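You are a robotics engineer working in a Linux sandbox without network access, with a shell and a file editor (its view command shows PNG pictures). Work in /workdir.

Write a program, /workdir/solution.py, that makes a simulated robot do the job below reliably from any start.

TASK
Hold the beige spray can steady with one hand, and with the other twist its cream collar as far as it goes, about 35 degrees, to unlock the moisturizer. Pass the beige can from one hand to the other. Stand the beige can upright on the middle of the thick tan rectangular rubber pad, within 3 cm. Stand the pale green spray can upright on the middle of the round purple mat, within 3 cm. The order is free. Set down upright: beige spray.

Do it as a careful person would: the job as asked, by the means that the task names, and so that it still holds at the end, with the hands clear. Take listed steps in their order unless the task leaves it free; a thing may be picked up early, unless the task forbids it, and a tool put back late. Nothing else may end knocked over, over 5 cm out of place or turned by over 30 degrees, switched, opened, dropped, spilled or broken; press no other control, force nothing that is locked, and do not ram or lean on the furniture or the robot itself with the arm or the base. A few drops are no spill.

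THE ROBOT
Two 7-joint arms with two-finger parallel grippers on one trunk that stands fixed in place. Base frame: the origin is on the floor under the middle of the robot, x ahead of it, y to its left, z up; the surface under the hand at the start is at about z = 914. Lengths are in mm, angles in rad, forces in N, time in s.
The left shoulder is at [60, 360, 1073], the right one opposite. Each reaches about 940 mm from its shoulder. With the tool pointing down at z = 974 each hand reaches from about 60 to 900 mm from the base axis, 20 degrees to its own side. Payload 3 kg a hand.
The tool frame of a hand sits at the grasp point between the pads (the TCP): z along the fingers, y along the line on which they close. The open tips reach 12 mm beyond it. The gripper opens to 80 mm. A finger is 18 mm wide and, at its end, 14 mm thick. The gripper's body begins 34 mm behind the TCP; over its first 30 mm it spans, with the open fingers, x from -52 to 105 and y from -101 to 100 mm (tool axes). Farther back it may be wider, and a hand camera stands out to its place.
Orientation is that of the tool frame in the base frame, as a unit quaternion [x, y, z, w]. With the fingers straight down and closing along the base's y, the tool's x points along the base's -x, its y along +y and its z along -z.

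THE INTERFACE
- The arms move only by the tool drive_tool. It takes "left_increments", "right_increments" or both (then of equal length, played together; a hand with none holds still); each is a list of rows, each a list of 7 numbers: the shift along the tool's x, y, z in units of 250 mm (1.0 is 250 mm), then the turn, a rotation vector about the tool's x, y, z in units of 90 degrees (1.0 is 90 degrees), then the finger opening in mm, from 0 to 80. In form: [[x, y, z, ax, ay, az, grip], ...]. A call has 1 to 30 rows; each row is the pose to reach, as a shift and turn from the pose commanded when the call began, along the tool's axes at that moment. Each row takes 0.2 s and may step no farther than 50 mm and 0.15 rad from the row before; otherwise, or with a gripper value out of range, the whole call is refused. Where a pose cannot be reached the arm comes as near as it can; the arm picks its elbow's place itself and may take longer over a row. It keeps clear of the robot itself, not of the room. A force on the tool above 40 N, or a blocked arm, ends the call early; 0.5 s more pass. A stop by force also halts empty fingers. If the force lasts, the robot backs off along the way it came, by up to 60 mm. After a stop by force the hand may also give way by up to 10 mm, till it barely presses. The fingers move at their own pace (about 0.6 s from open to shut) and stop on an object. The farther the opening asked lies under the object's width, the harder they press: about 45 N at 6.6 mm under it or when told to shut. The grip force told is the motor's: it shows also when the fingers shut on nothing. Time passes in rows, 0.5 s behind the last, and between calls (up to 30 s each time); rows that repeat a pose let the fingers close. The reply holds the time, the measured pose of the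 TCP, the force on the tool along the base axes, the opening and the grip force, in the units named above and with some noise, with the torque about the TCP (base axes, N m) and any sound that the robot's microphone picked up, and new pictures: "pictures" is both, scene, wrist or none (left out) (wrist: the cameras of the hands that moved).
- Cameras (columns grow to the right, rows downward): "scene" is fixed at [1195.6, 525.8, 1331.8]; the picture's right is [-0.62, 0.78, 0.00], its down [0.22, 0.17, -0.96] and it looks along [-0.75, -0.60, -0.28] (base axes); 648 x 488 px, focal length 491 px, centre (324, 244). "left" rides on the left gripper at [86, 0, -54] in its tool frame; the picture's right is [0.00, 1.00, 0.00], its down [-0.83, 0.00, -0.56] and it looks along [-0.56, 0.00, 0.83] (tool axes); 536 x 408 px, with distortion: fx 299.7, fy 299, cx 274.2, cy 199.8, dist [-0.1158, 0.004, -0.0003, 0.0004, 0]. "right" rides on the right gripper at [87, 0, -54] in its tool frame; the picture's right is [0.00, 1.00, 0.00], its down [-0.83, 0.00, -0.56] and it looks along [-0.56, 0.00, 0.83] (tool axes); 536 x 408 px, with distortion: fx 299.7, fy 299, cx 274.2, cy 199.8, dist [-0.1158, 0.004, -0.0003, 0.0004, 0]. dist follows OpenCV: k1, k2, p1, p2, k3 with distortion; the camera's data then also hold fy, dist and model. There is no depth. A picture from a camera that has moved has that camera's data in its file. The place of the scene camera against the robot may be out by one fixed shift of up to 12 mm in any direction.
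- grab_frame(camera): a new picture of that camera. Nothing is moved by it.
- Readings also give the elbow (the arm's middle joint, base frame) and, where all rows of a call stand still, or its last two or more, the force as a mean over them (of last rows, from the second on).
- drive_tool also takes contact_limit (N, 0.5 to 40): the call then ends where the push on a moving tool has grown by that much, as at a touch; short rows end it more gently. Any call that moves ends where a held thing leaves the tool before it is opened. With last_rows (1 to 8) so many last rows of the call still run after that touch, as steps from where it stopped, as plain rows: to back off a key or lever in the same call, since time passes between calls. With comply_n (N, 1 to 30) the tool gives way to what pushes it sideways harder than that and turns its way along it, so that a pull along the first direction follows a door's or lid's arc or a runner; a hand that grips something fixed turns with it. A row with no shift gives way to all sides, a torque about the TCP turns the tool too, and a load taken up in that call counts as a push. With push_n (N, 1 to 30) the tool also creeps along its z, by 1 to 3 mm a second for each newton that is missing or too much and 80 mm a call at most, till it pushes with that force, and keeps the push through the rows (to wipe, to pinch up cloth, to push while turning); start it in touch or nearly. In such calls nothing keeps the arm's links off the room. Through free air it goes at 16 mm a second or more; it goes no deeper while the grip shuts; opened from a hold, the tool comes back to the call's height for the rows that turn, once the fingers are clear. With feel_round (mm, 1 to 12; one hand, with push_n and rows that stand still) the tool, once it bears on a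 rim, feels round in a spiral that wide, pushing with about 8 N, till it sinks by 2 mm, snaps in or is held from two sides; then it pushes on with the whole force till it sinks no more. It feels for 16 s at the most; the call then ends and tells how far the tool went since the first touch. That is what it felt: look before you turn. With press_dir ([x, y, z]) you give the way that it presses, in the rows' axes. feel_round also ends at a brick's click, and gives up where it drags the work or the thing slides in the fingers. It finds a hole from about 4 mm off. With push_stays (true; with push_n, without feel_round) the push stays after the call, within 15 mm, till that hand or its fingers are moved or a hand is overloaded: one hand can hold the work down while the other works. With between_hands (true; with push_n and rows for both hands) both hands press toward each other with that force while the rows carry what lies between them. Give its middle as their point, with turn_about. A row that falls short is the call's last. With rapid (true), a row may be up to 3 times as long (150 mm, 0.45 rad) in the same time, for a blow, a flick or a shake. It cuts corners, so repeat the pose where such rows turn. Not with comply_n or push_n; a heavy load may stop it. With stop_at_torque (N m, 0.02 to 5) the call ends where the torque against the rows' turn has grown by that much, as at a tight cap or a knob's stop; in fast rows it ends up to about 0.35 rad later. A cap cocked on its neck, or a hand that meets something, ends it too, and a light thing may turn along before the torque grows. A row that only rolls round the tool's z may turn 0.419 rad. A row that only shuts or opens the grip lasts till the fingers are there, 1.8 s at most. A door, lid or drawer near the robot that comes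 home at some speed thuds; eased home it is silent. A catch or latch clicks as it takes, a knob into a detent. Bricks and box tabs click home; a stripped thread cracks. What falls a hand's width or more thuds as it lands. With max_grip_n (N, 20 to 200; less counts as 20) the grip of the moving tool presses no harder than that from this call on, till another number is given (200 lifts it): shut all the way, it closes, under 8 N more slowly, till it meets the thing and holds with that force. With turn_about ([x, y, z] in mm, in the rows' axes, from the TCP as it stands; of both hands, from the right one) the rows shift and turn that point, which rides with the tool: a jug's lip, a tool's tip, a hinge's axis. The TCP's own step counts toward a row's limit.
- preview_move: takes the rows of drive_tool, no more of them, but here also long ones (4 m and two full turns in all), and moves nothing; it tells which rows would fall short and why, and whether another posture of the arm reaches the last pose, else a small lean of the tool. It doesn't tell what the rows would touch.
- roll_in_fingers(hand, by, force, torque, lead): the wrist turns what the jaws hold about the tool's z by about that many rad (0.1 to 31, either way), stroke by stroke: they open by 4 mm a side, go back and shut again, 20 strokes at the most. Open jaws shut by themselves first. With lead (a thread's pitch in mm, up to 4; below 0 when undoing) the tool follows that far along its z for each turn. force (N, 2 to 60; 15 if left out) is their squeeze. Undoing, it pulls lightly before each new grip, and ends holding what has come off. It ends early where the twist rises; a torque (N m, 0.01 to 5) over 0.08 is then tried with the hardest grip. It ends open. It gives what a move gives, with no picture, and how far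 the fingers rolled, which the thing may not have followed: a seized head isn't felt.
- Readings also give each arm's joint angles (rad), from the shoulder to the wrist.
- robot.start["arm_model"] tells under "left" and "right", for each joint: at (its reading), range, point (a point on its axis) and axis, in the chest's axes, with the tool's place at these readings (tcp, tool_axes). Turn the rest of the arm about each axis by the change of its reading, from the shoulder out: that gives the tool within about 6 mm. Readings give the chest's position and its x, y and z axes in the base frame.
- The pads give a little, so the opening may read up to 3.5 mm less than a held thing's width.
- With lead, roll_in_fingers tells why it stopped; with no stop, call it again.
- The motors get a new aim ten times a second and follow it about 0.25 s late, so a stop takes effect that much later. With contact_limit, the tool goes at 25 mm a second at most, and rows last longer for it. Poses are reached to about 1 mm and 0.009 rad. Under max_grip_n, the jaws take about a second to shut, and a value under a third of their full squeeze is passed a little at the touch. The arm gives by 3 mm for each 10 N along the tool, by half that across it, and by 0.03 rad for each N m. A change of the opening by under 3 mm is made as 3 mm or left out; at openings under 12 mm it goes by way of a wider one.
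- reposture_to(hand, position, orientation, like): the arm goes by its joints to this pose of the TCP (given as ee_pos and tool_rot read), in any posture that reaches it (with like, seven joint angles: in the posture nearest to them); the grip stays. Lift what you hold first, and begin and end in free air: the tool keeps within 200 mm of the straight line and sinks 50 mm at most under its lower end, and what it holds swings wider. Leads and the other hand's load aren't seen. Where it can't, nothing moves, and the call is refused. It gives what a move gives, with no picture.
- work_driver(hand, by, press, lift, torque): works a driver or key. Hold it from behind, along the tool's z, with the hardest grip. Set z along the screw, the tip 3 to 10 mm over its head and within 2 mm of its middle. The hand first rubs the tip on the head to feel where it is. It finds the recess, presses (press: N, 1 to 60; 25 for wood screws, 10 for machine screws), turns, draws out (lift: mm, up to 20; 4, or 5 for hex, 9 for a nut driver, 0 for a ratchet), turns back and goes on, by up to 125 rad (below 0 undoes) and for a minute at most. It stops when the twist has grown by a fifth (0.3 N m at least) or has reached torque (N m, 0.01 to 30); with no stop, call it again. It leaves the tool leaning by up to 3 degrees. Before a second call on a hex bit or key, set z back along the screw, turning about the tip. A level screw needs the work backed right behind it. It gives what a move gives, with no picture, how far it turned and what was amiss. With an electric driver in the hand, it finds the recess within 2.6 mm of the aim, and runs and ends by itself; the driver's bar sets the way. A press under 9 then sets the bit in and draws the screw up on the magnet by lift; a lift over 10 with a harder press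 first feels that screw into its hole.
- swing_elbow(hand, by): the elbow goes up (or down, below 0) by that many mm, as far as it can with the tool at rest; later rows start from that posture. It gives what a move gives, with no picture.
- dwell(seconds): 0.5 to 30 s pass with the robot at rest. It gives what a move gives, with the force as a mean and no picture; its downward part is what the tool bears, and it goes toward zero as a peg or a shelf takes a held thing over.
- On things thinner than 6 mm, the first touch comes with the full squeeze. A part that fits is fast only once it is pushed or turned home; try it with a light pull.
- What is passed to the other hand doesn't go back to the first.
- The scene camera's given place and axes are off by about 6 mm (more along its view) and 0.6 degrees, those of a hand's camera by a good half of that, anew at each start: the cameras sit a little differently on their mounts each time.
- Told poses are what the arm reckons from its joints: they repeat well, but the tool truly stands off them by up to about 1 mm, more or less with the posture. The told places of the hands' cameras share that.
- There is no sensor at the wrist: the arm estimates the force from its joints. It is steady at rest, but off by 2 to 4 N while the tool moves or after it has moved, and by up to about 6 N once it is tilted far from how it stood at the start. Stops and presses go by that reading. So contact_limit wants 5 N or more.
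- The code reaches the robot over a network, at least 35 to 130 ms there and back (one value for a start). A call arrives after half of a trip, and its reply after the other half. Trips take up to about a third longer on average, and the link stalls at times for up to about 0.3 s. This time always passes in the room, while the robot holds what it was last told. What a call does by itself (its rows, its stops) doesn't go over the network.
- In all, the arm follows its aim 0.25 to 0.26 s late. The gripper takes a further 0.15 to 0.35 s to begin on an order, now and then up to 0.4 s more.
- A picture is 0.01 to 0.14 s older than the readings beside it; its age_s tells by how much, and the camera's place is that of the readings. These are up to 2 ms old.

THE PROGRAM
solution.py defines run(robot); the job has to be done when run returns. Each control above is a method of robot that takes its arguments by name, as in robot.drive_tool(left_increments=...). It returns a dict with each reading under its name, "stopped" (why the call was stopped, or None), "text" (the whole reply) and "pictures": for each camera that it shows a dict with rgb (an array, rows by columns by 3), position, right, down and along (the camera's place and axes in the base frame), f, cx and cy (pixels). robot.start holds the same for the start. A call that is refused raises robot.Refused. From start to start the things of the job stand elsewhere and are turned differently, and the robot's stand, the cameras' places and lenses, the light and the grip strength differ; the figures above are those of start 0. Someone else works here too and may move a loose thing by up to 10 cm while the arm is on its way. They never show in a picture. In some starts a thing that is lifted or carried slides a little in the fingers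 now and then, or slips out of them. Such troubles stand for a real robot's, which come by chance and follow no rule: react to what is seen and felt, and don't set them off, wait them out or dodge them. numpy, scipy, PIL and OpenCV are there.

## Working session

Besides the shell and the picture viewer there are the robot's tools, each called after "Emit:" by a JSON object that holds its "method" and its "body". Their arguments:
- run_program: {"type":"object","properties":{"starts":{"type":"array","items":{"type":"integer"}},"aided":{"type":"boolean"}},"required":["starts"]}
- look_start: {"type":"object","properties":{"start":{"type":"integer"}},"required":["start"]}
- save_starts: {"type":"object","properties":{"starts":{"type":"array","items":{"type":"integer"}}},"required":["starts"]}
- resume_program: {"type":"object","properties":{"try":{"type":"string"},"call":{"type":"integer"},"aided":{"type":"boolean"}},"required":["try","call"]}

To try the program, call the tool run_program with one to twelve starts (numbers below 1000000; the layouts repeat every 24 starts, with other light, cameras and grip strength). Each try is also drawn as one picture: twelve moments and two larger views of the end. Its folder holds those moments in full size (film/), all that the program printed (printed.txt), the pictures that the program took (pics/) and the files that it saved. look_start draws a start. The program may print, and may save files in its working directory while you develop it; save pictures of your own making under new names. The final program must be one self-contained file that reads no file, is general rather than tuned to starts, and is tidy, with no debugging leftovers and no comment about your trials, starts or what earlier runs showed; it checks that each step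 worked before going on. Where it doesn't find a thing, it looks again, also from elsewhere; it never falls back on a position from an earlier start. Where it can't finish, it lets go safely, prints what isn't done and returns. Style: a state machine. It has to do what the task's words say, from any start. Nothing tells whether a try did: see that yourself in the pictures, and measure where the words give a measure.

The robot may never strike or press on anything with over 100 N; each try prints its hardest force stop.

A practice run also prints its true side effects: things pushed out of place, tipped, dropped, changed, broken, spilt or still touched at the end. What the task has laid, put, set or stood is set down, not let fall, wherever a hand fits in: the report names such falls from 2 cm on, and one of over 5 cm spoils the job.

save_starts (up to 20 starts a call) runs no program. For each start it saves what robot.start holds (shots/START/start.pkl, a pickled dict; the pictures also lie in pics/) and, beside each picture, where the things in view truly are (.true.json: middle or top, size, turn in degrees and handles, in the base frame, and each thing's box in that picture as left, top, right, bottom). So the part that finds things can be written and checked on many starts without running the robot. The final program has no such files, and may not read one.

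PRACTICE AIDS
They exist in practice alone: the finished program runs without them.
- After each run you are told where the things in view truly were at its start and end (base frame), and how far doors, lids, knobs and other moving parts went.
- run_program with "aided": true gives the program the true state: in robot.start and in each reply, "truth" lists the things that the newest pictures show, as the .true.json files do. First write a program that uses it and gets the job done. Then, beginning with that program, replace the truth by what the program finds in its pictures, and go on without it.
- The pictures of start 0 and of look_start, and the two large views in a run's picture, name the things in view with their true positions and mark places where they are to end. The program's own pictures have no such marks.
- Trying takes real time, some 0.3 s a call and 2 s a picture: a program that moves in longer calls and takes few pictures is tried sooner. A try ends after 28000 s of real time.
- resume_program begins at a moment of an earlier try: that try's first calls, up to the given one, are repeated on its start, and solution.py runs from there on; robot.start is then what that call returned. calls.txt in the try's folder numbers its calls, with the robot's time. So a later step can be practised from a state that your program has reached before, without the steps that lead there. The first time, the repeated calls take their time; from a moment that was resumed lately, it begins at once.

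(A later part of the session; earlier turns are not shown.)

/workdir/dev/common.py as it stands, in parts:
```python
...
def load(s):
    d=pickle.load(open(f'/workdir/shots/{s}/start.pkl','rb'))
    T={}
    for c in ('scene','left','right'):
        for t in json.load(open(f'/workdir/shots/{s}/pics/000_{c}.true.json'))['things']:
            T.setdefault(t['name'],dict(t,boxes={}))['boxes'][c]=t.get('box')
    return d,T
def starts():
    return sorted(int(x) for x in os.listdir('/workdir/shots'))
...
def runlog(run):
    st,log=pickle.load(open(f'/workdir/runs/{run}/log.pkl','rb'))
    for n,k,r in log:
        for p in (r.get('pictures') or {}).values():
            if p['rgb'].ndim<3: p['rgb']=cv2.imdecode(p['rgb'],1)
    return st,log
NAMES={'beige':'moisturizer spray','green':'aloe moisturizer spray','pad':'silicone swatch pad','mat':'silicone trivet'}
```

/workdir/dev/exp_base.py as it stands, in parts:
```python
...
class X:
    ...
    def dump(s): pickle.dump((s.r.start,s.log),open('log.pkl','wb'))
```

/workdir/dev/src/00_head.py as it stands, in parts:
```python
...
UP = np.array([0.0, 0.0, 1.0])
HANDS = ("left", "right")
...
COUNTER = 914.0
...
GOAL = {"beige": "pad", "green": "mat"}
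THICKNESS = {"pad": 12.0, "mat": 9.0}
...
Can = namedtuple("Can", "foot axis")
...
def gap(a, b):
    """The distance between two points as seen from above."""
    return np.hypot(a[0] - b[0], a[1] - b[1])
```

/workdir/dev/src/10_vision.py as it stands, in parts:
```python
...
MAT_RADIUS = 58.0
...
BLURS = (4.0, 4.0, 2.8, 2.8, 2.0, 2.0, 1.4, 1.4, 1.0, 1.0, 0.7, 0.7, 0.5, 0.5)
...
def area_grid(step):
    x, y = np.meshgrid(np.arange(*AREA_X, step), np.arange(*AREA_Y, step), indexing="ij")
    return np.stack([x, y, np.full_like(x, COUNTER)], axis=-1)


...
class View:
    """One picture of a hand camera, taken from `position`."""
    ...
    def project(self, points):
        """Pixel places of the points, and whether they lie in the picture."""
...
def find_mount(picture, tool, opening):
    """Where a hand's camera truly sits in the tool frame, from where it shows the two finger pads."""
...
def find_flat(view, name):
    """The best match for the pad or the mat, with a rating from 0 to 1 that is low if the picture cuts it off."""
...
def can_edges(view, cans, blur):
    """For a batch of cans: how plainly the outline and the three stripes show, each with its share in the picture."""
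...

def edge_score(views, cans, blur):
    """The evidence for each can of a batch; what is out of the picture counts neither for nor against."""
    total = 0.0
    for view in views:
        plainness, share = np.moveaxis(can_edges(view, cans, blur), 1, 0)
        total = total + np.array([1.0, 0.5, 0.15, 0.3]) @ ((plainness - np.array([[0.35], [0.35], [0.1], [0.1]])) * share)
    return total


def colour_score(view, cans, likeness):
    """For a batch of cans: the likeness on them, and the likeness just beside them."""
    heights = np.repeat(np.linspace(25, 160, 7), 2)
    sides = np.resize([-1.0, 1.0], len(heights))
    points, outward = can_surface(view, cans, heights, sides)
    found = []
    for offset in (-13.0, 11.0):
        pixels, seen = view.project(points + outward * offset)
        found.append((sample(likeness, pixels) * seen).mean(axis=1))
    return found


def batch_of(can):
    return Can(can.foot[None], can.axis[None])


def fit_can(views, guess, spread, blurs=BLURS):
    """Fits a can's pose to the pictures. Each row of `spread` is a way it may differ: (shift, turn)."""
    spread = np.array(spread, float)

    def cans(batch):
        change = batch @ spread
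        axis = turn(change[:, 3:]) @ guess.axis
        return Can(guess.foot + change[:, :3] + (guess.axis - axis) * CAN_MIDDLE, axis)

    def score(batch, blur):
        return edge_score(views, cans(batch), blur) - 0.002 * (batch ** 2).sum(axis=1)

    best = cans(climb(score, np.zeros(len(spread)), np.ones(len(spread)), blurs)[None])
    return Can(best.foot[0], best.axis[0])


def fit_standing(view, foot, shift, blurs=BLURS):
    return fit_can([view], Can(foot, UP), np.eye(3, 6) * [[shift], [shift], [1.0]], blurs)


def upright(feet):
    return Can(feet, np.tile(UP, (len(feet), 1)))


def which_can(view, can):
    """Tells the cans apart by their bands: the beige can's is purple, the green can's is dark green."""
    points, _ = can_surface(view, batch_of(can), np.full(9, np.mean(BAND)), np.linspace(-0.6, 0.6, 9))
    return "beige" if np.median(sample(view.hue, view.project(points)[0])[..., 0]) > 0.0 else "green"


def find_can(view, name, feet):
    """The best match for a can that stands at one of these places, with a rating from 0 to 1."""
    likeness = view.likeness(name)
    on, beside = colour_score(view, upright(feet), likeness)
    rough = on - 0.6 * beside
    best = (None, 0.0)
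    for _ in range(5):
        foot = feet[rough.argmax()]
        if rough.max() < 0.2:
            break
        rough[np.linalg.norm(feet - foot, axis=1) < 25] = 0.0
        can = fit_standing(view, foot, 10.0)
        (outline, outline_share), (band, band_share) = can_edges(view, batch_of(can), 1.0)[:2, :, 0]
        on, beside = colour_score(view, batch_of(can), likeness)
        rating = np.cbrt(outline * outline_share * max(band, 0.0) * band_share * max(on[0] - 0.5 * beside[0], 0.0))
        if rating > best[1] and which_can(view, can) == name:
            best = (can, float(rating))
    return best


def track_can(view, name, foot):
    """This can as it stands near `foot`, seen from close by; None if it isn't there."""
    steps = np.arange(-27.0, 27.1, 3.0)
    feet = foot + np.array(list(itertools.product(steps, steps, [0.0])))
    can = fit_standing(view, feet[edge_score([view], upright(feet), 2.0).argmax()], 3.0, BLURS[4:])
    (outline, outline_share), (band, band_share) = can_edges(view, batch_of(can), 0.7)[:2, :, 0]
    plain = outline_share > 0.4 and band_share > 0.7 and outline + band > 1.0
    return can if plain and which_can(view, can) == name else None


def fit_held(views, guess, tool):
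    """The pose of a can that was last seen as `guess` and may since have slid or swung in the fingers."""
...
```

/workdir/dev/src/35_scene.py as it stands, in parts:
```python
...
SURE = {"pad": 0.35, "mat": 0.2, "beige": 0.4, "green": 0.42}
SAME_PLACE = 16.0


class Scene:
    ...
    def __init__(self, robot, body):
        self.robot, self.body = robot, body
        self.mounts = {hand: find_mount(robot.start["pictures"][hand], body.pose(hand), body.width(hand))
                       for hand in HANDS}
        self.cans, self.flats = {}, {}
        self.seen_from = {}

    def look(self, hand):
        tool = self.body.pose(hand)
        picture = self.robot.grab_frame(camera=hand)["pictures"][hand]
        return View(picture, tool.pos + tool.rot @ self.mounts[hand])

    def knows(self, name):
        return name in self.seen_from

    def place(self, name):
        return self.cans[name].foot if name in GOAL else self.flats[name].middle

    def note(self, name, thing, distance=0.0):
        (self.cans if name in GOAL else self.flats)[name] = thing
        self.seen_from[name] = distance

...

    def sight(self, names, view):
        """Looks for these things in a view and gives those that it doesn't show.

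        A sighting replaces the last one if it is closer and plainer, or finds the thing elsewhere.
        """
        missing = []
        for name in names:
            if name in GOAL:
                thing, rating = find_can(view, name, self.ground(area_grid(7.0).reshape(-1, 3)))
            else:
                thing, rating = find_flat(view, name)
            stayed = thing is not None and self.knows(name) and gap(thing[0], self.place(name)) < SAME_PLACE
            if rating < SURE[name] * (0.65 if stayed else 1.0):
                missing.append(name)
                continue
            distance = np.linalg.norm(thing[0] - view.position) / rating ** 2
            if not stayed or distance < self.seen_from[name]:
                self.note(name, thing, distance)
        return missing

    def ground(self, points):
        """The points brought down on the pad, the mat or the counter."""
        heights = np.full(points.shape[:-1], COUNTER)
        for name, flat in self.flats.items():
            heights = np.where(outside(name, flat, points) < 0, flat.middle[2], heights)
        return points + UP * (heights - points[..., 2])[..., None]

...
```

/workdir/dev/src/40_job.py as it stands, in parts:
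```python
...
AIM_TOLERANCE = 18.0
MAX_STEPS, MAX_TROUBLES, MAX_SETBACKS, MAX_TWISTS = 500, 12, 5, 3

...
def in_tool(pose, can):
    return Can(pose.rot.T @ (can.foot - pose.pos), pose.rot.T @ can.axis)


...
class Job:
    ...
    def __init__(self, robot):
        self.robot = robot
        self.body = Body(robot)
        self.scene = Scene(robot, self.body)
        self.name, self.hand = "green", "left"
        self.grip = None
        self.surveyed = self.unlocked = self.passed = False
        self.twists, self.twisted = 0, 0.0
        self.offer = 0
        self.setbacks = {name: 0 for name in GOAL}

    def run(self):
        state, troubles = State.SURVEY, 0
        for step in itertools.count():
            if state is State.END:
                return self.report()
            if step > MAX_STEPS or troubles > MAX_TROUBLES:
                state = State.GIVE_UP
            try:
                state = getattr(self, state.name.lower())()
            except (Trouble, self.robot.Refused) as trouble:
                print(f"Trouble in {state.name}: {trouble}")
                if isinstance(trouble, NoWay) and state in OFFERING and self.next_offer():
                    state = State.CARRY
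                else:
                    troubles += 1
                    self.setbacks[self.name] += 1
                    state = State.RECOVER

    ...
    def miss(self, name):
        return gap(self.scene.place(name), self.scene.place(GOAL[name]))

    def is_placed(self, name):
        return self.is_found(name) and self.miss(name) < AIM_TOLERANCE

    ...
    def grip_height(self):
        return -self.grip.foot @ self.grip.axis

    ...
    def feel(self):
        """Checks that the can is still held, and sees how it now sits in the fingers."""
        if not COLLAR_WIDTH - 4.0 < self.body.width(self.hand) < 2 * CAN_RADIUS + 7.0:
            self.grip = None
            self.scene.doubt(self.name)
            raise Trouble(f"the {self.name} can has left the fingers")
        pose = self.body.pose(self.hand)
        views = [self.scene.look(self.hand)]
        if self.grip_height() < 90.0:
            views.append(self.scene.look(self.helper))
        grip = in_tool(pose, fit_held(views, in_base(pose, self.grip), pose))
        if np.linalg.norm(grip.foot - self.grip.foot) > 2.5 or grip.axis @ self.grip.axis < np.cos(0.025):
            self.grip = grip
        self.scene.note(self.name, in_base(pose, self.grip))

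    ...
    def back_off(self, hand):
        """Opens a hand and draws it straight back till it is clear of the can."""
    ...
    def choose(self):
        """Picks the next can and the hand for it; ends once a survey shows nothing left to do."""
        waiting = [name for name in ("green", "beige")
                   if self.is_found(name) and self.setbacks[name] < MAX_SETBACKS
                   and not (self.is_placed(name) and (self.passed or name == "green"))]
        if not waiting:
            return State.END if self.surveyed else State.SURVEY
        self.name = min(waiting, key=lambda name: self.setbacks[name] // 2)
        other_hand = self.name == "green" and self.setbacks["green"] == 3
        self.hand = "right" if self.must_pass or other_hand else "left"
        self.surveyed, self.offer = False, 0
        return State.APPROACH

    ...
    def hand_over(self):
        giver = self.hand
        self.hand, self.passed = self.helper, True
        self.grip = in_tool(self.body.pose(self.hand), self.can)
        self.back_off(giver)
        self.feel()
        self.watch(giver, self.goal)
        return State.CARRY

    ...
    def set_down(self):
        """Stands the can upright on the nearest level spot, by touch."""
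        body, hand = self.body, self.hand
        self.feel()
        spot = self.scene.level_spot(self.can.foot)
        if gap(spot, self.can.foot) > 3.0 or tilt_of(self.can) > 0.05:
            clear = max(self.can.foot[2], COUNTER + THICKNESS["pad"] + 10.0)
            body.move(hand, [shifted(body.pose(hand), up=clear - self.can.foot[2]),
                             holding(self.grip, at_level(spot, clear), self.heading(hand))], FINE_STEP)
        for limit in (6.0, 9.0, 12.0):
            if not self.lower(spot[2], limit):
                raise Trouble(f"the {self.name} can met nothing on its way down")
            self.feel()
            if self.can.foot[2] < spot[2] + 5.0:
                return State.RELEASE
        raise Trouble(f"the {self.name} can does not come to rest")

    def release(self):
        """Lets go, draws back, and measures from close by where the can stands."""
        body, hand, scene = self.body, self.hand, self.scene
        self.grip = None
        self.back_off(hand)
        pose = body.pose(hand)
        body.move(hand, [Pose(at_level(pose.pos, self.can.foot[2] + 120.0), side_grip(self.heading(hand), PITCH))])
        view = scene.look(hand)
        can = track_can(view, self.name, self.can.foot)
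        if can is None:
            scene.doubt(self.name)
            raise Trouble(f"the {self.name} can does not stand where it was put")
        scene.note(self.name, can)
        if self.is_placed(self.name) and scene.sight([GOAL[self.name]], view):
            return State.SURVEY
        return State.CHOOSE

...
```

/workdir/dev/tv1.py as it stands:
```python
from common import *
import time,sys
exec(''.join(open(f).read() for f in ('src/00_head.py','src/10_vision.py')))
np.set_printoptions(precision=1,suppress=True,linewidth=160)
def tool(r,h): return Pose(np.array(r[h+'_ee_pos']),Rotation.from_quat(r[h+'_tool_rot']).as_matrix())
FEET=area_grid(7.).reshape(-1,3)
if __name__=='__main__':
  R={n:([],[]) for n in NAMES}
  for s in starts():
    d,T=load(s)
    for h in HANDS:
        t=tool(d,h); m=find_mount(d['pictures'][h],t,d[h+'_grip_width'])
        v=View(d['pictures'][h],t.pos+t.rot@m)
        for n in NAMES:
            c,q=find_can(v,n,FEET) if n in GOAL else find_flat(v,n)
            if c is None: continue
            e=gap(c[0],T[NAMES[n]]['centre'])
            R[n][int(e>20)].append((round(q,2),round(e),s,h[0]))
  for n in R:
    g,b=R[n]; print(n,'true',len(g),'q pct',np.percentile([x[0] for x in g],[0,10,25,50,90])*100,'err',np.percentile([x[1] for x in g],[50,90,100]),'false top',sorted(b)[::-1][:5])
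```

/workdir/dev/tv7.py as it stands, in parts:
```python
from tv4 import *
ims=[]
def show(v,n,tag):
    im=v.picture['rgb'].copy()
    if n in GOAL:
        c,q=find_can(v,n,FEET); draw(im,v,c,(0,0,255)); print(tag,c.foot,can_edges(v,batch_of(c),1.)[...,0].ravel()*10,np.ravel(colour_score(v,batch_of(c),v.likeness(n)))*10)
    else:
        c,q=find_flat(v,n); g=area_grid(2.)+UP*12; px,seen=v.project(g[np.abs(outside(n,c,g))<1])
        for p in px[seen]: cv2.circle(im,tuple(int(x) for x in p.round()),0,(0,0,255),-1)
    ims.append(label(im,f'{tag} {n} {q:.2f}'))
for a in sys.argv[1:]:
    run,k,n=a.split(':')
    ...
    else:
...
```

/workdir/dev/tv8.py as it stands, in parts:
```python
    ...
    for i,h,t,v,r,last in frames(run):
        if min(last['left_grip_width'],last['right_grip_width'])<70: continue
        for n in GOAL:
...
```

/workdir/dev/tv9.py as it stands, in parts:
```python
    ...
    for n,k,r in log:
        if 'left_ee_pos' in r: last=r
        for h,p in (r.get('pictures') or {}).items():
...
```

View /workdir/view/sheet.png

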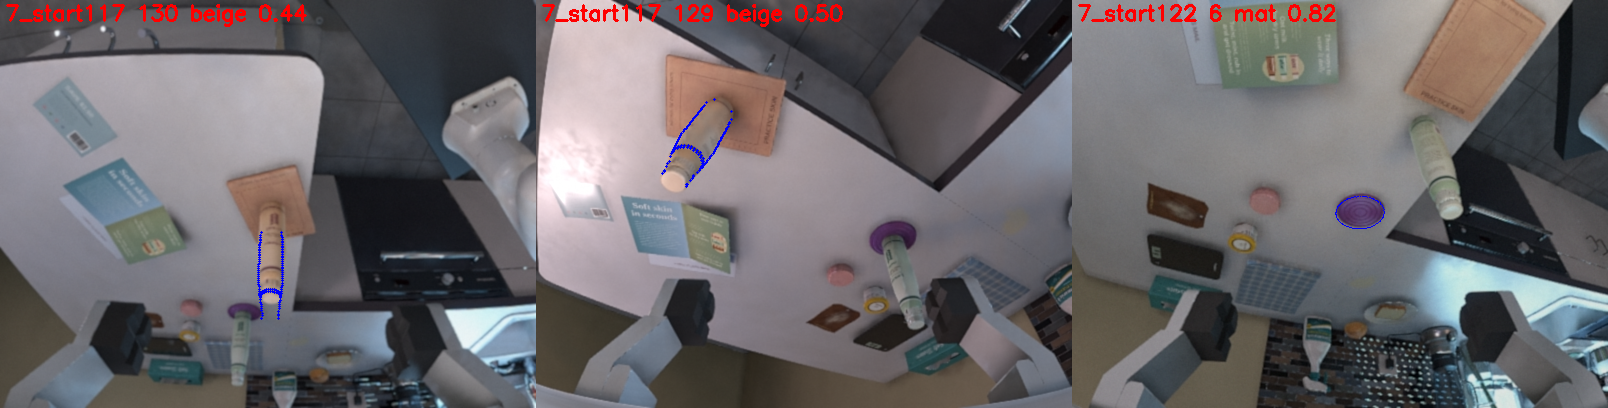

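```bash
cd /workdir/dev; grep -A12 "^TAKE_OVER" ../runs/007_start120/trace.txt | cut -c1-150; python - <<'E'
from tv1 import *
st,log=runlog('007_start120')
for i,(n,k,r) in enumerate(log):
    if i+1>=92 and 'left_ee_pos' in r and i<113: print(i+1,np.array(r['left_ee_pos']),tool(r,'left').rot[:,2]*57.3,np.array(r['right_ee_pos']),r['left_grip_width'],np.array(r['left_ft_force']))
E
python - <<'E'
s=open('/workdir/dev/src/10_vision.py').read()
a=s.index('def find_can'); b=s.index('def track_can')
s=s[:a]+'''def find_can(view, name, feet):
    """The best match for a can that stands at one of these places, with a rating from 0 to 1."""
    likeness = view.likeness(name)
    on, beside = colour_score(view, upright(feet), likeness)
    likely = np.argsort(0.4 * beside - on)[:1200]
    feet = feet[likely]
    rough = 0.5 * (on - 0.4 * beside)[likely] + edge_score([view], upright(feet), 2.8)
    best = (None, 0.0)
    for _ in range(5):
        foot = feet[rough.argmax()]
        rough[np.linalg.norm(feet - foot, axis=1) < 25] = -np.inf
        can = fit_standing(view, foot, 7.0, BLURS[2:])
        (outline, outline_share), (band, band_share) = can_edges(view, batch_of(can), 1.0)[:2, :, 0]
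        on, beside = colour_score(view, batch_of(can), likeness)
        rating = np.cbrt(outline * outline_share * max(band, 0.0) * band_share * max(on[0] - 0.4 * beside[0], 0.0))
        if rating > best[1] and which_can(view, can) == name:
            best = (can, float(rating))
    return best


'''+s[b:]
open('/workdir/dev/src/10_vision.py','w').write(s)
E
cat > mkset.py <<'E'
# collects high views with the true can places (cans at rest at their start or end place)
from tv1 import *
import re,pickle
out=[]
def add(tag,p,pos,cans,flats): out.append((tag,dict(p,rgb=cv2.imencode('.png',p['rgb'])[1],truth=None),pos,cans,flats))
for s in starts():
    d,T=load(s)
    for h in HANDS:
        t=tool(d,h); add(f's{s}{h[0]}',d['pictures'][h],t.pos+t.rot@find_mount(d['pictures'][h],t,80),{n:np.array(T[NAMES[n]]['centre']) for n in GOAL},{n:np.array(T[NAMES[n]]['centre']) for n in THICKNESS})
for run in sorted(os.listdir('../runs')):
    if run<'006': continue
    s=int(run.split('start')[1]); T=load(s%24)[1]; tr=open(f'../runs/{run}/trace.txt').read()
    if 'Note' in tr and 'SET_DOWN>RELEASE' in tr and len(re.findall('SET_DOWN>RELEASE',tr))>2: continue
    rel={n:(int(c),np.array(eval(re.sub(r'\.\s+','.,',re.search(n+r' (\[.*?\])',l).group(1)))) if n+' [' in l else np.array(T[NAMES[GOAL[n]]]['centre'][:2])) for l in tr.split('\n') for c,n in re.findall(r'^RELEASE>\w+ c(\d+) t\d+ (\w+)',l)}
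    st,log=runlog(run); last=st; M={h:find_mount(st['pictures'][h],tool(st,h),80) for h in HANDS}; seen=set()
    for i,(n,k,r) in enumerate(log):
        if 'left_ee_pos' in r: last=r
        for h,p in (r.get('pictures') or {}).items():
            t=tool(last,h)
            if t.pos[2]<1250 or min(last['left_grip_width'],last['right_grip_width'])<70: continue
            cans={n:np.r_[rel[n][1],1020] if i>rel[n][0] else np.array(T[NAMES[n]]['centre']) for n in GOAL}
            add(f'{run[2:].replace("_start","/")}:{i+1}',p,t.pos+t.rot@M[h],cans,{n:np.array(T[NAMES[n]]['centre']) for n in THICKNESS})
pickle.dump(out,open('set.pkl','wb')); print(len(out))
E
cat > tv10.py <<'E'
from tv1 import *
import pickle,multiprocessing as mp
def one(a):
    tag,p,pos,cans,flats=a; v=View(dict(p,rgb=cv2.imdecode(p['rgb'],1)),pos); feet=FEET.copy(); o=[]
    for n,c in flats.items(): feet[np.hypot(*(feet-c)[:,:2].T)<(58 if n=='mat' else 85),2]=COUNTER+THICKNESS[n]
    for n,c in cans.items():
        f,q=find_can(v,n,feet); vis=v.project(np.array([c-90*UP,c+120*UP]))[1].all()
        o.append((n,tag,round(q,2),round(gap(f.foot,c)) if f else 999,vis,c[2]>1013))
    return o
if __name__=='__main__':
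    t=time.time(); S=pickle.load(open('set.pkl','rb')); o=sum(mp.Pool(2).map(one,S),[]); print('s per find',(time.time()-t)/len(S))
    for n in GOAL:
        for on in (False,True):
            a=[x for x in o if x[0]==n and x[5]==on]; g=[x for x in a if x[3]<=22 and x[4]]; b=[x for x in a if x[3]>22]
            print(n,on,'good',len(g),np.percentile([x[2] for x in g],[0,10,50])*100,'err',np.percentile([x[3] for x in g],[50,90,100]),'missed',[x[1] for x in b if x[4]],'false',[x[1:4] for x in sorted(b,key=lambda x:-x[2])[:5]])
E
export OMP_NUM_THREADS=1; python mkset.py; python tv10.py
```

```text
TAKE_OVER>HAND_OVER c89 t129 beige/right w51.2,51.3 h110.5 tilt1.3 z44
HAND_OVER>CARRY c94 t140 beige/left w51.2,80.0 h70.3 tilt1.2 z44
CARRY>CARRY c99 t142 beige/left w51.2,80.0 h71.7 tilt4.5 z43
CARRY>AIM c102 t142 beige/left w51.2,80.0 h71.3 tilt1.4 z43
     see c104 pad 0.69 [363. -62. 926.]
AIM>SET_DOWN c104 t142 beige/left w51.2,80.0 h71.3 tilt1.4 z43 pad [366. -62.] mat [789. 106.] beige [364. -64.] green [795. 114.]
   [call 107] 148.9 None stopped in row 19 (left hand): the force on the tool changed by as muc
SET_DOWN>RELEASE c105 t149 beige/left w51.3,80.0 h68.8 tilt0.6 z16
     see c113 pad 0.77 [360. -65. 926.]
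RELEASE>CHOOSE c110 t154 beige/left w80.0,80.0 pad [360. -65.] mat [789. 106.] beige [370. -59.] green [795. 114.]
CHOOSE>SURVEY c114 t154 beige/left w80.0,80.0
     see c115 pad 0.35 [357. -62. 926.]
     see c115 mat 0.63 [786. 112. 923.]
92 [ 365.   -59.3 1027.8] [ -9.7 -56.3  -4.1] [ 365.7  -65.3 1067.9] 51.2 [ 1.1  2.1 -1.2]
94 [ 363.9  -59.  1027.7] [ -9.5 -56.4  -4.1] [ 366.7  -65.4 1068. ] 51.2 [-1.5  2.  -1.5]
95 [ 364.   -59.1 1027.8] [ -9.5 -56.4  -4.1] [ 388.7 -188.7 1075.7] 51.2 [-1.6  3.4 -1.5]
98 [ 364.   -59.  1027.8] [ -9.6 -56.3  -4.1] [ 261.1 -163.6 1374.8] 51.2 [-3.8  1.9 -1. ]
101 [ 368.6  -57.4 1028.3] [-16.3 -54.7  -5.6] [ 261.2 -163.6 1374.8] 51.2 [-2.9  1.4  0.5]
107 [369.1 -57.4 998.6] [-16.3 -54.7  -5.3] [ 261.1 -163.5 1374.8] 51.3 [-2.6  3.8  0. ]
110 [367.9 -57.7 998.4] [-16.2 -54.7  -5.3] [ 261.1 -163.5 1374.7] 80.0 [-2.3  2.7 -0.9]
111 [ 404.7   63.7 1010.7] [-16.2 -54.7  -5.3] [ 261.1 -163.5 1374.8] 80.0 [-2.9  1.4 -2.8]
112 [ 404.    63.1 1049.7] [-16.4 -54.7  -4.5] [ 261.  -163.5 1374.7] 80.0 [-1.2  2.5 -0.4]
186
s per find 0.5681034172734907
beige False good 95 [17.  27.4 53. ] err [ 2.  5. 21.] missed ['s0r', 's27r', 's29r', '7/116:56', '7/117:44', '7/117:55', '7/117:57'] false [('7/117:44', 0.35, 25), ('s2r', 0.31, 387), ('7/121:4', 0.3, 434), ('s0r', 0.29, 28), ('7/117:57', 0.28, 51)]
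beige True good 34 [44.  49.  52.5] err [3. 4. 8.] missed [] false [('7/115:119', 0.0, 999), ('7/119:118', 0.0, 999)]
green False good 102 [46.  54.  61.5] err [ 3.  6. 11.] missed ['s11r', 's13r', 's35r'] false [('s13r', 0.31, 79), ('s11r', 0.3, 106), ('s35r', 0.26, 184), ('s15r', 0.22, 440), ('7/121:2', 0.21, 556)]
green True good 40 [40. 60. 67.] err [ 7. 13. 13.] missed ['7/118:40'] false [('7/118:40', 0.4, 53), ('7/119:44', 0.24, 348), ('7/113:40', 0.22, 458), ('7/114:60', 0.18, 412), ('7/113:105', 0.0, 999)]
```

```bash
cd /workdir/dev; python - <<'E'
s=open('src/10_vision.py').read()
s=s.replace('''    for _ in range(5):
        foot = feet[rough.argmax()]
        rough[''','''    for _ in range(5):
        if not np.isfinite(rough).any():
            break
        foot = feet[rough.argmax()]
        rough[''')
a=s.index('def edge_score'); b=s.index('def colour_score')
s=s[:a]+'''def edge_score(view, cans, blur):
    """The evidence for each can of a batch; what is out of the picture counts neither for nor against."""
    plainness, share = np.moveaxis(can_edges(view, cans, blur), 1, 0)
    return np.array([1.0, 0.5, 0.15, 0.3]) @ ((plainness - np.array([[0.35], [0.35], [0.1], [0.1]])) * share)


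'''+s[b:]
s=s.replace('[view]','view').replace('views','view').replace("Fits a can's pose to the pictures.","Fits a can's pose to the picture.")
s=s.replace('''    return max(fits, key=lambda can: edge_score(view, batch_of(can), 0.7)[0])
''','''    can = max(fits, key=lambda fit: edge_score(view, batch_of(fit), 0.7)[0])
    if can_edges(view, batch_of(can), 0.7)[1].prod() < 0.3:
        # With the band out of the picture, the outline alone doesn't show a slide.
        return Can(can.foot + can.axis * ((guess.foot - can.foot) @ can.axis), can.axis)
    return can
''')
open('src/10_vision.py','w').write(s)

s=open('src/35_scene.py').read()
a=s.index('    def sight(self'); b=s.index('    def ground(self')
s=s[:a]+'''    def search(self, name, view):
        if name not in GOAL:
            return find_flat(view, name)
        feet = self.ground(area_grid(7.0).reshape(-1, 3))
        if self.knows(name):
            can, rating = find_can(view, name, feet[np.linalg.norm(feet - self.place(name), axis=1) < 15.0])
            if rating > SURE[name]:
                return can, rating
        return find_can(view, name, feet)

    def sight(self, names, view, close=False):
        """Looks for these things in a view and gives those that it doesn't show.

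        A sighting replaces the last one if it is sharper, or finds the thing elsewhere, or is a `close` one.
        """
        missing = []
        for name in names:
            thing, rating = self.search(name, view)
            distance = rating and np.linalg.norm(thing[0] - view.position)
            stayed = rating and self.knows(name) and gap(thing[0], self.place(name)) < 8.0 + 0.02 * distance
            if rating < SURE[name] * (0.65 if stayed else 1.0):
                missing.append(name)
            elif close or not stayed or distance / rating ** 2 < self.vagueness[name]:
                self.note(name, thing, 0.0 if close else distance / rating ** 2)
        return missing

'''+s[b:]
s=s.replace('SAME_PLACE = 16.0\n','').replace('seen_from','vagueness').replace('def note(self, name, thing, distance=0.0)','def note(self, name, thing, vagueness=0.0)').replace('self.vagueness[name] = distance\n','self.vagueness[name] = vagueness\n')
open('src/35_scene.py','w').write(s)

s=open('src/40_job.py').read()
s=s.replace('''        views = [self.scene.look(self.hand)]
        if self.grip_height() < 90.0:
            views.append(self.scene.look(self.helper))
        grip = in_tool(pose, fit_held(views, in_base''','''        grip = in_tool(pose, fit_held(self.scene.look(self.hand), in_base''')
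s=s.replace('''            if self.can.foot[2] < spot[2] + 5.0:
''','''            unseen_slide = 12.0 if self.grip_height() < 90.0 else 0.0
            if self.can.foot[2] < spot[2] + 5.0 + unseen_slide:
''')
s=s.replace('''        if self.is_placed(self.name) and scene.sight([GOAL[self.name]], view):
''','''        if self.miss(self.name) < MAT_RADIUS and scene.sight([GOAL[self.name]], view, close=True):
''')
s=s.replace('''        self.back_off(giver)
        self.feel()
''','''        self.back_off(giver)
''')
s=s.replace('MAX_SETBACKS, MAX_TWISTS = 500, 12, 5, 3','MAX_ATTEMPTS, MAX_TWISTS = 600, 14, 8, 3')
s=s.replace('self.setbacks = {','self.attempts = {').replace('                    self.setbacks[self.name] += 1\n','')
s=s.replace('self.setbacks[name] < MAX_SETBACKS','self.attempts[name] < MAX_ATTEMPTS')
s=s.replace('''self.setbacks[name] // 2)
        other_hand = self.name == "green" and self.setbacks["green"] == 3
''','''self.attempts[name] // 4)
        self.attempts[self.name] += 1
        other_hand = self.name == "green" and self.attempts["green"] == 6
''')
open('src/40_job.py','w').write(s)
for f in ('tv2.py','tv4.py'):
    s=open(f).read().replace('[v],','v,'); open(f,'w').write(s)
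E
grep -n setbacks src/*.py; export OMP_NUM_THREADS=1; python tv7.py 007_start118:40:green 007_start117:44:beige 13:right:green & python tv2.py 005_start{5,7,8,9,12,14} | grep -v "side120 none"; wait
```

```text
7_start118 40 [804.8 192.8 913.7] [ 3.8 10.   2.7 10.   0.9 10.   0.7 10. ] [6.4 0. ]
7_start117 44 [ 477.6 -106.7  914. ] [ 4.4 10.   1.2 10.  -0.2 10.   0.1 10. ] [7.8 0.4]
13 [814.   59.7 914. ] [ 2.9 10.   1.4 10.  -0.2 10.   0.2 10. ] [7.7 0. ]
005_start7 2 side120 FALSE [-0.2  0.4  8.8] [ 5.2  8.5  8.5 10.   0.3 10.   0.   0. ]
fit time 0.4512224630876021
held120 41 mean [ 0.1 -0.  -0.1  0.3  0.   6.4  7.5] sd [0.8 0.5 0.7 0.6 0.3 0.3 0.7] min [5.7 5.9]
held160 10 mean [ 1.2  0.4 -0.7  0.4 -0.1  6.3  6. ] sd [1.  0.4 1.4 0.6 0.4 0.4 0.6] min [5.3 5.1]
held80 26 mean [ 0.1  0.3  0.3  0.3 -0.   6.1  8.4] sd [0.5 0.4 0.6 0.6 0.2 0.5 3.9] min [5.4 0. ]
side0 11 mean [0.5 0.3 0.2 0.  0.  6.  8.2] sd [0.4 0.4 0.5 0.  0.  0.6 0.5] min [4.9 7.1]
side120 17 mean [0.6 0.2 1.  0.  0.  6.  8.5] sd [0.4 0.6 0.9 0.  0.  0.4 0.2] min [5.3 8. ]
side60 11 mean [0.7 0.3 0.5 0.  0.  5.9 8.6] sd [0.4 0.6 0.7 0.  0.  0.4 0.2] min [5.2 8.2]
```

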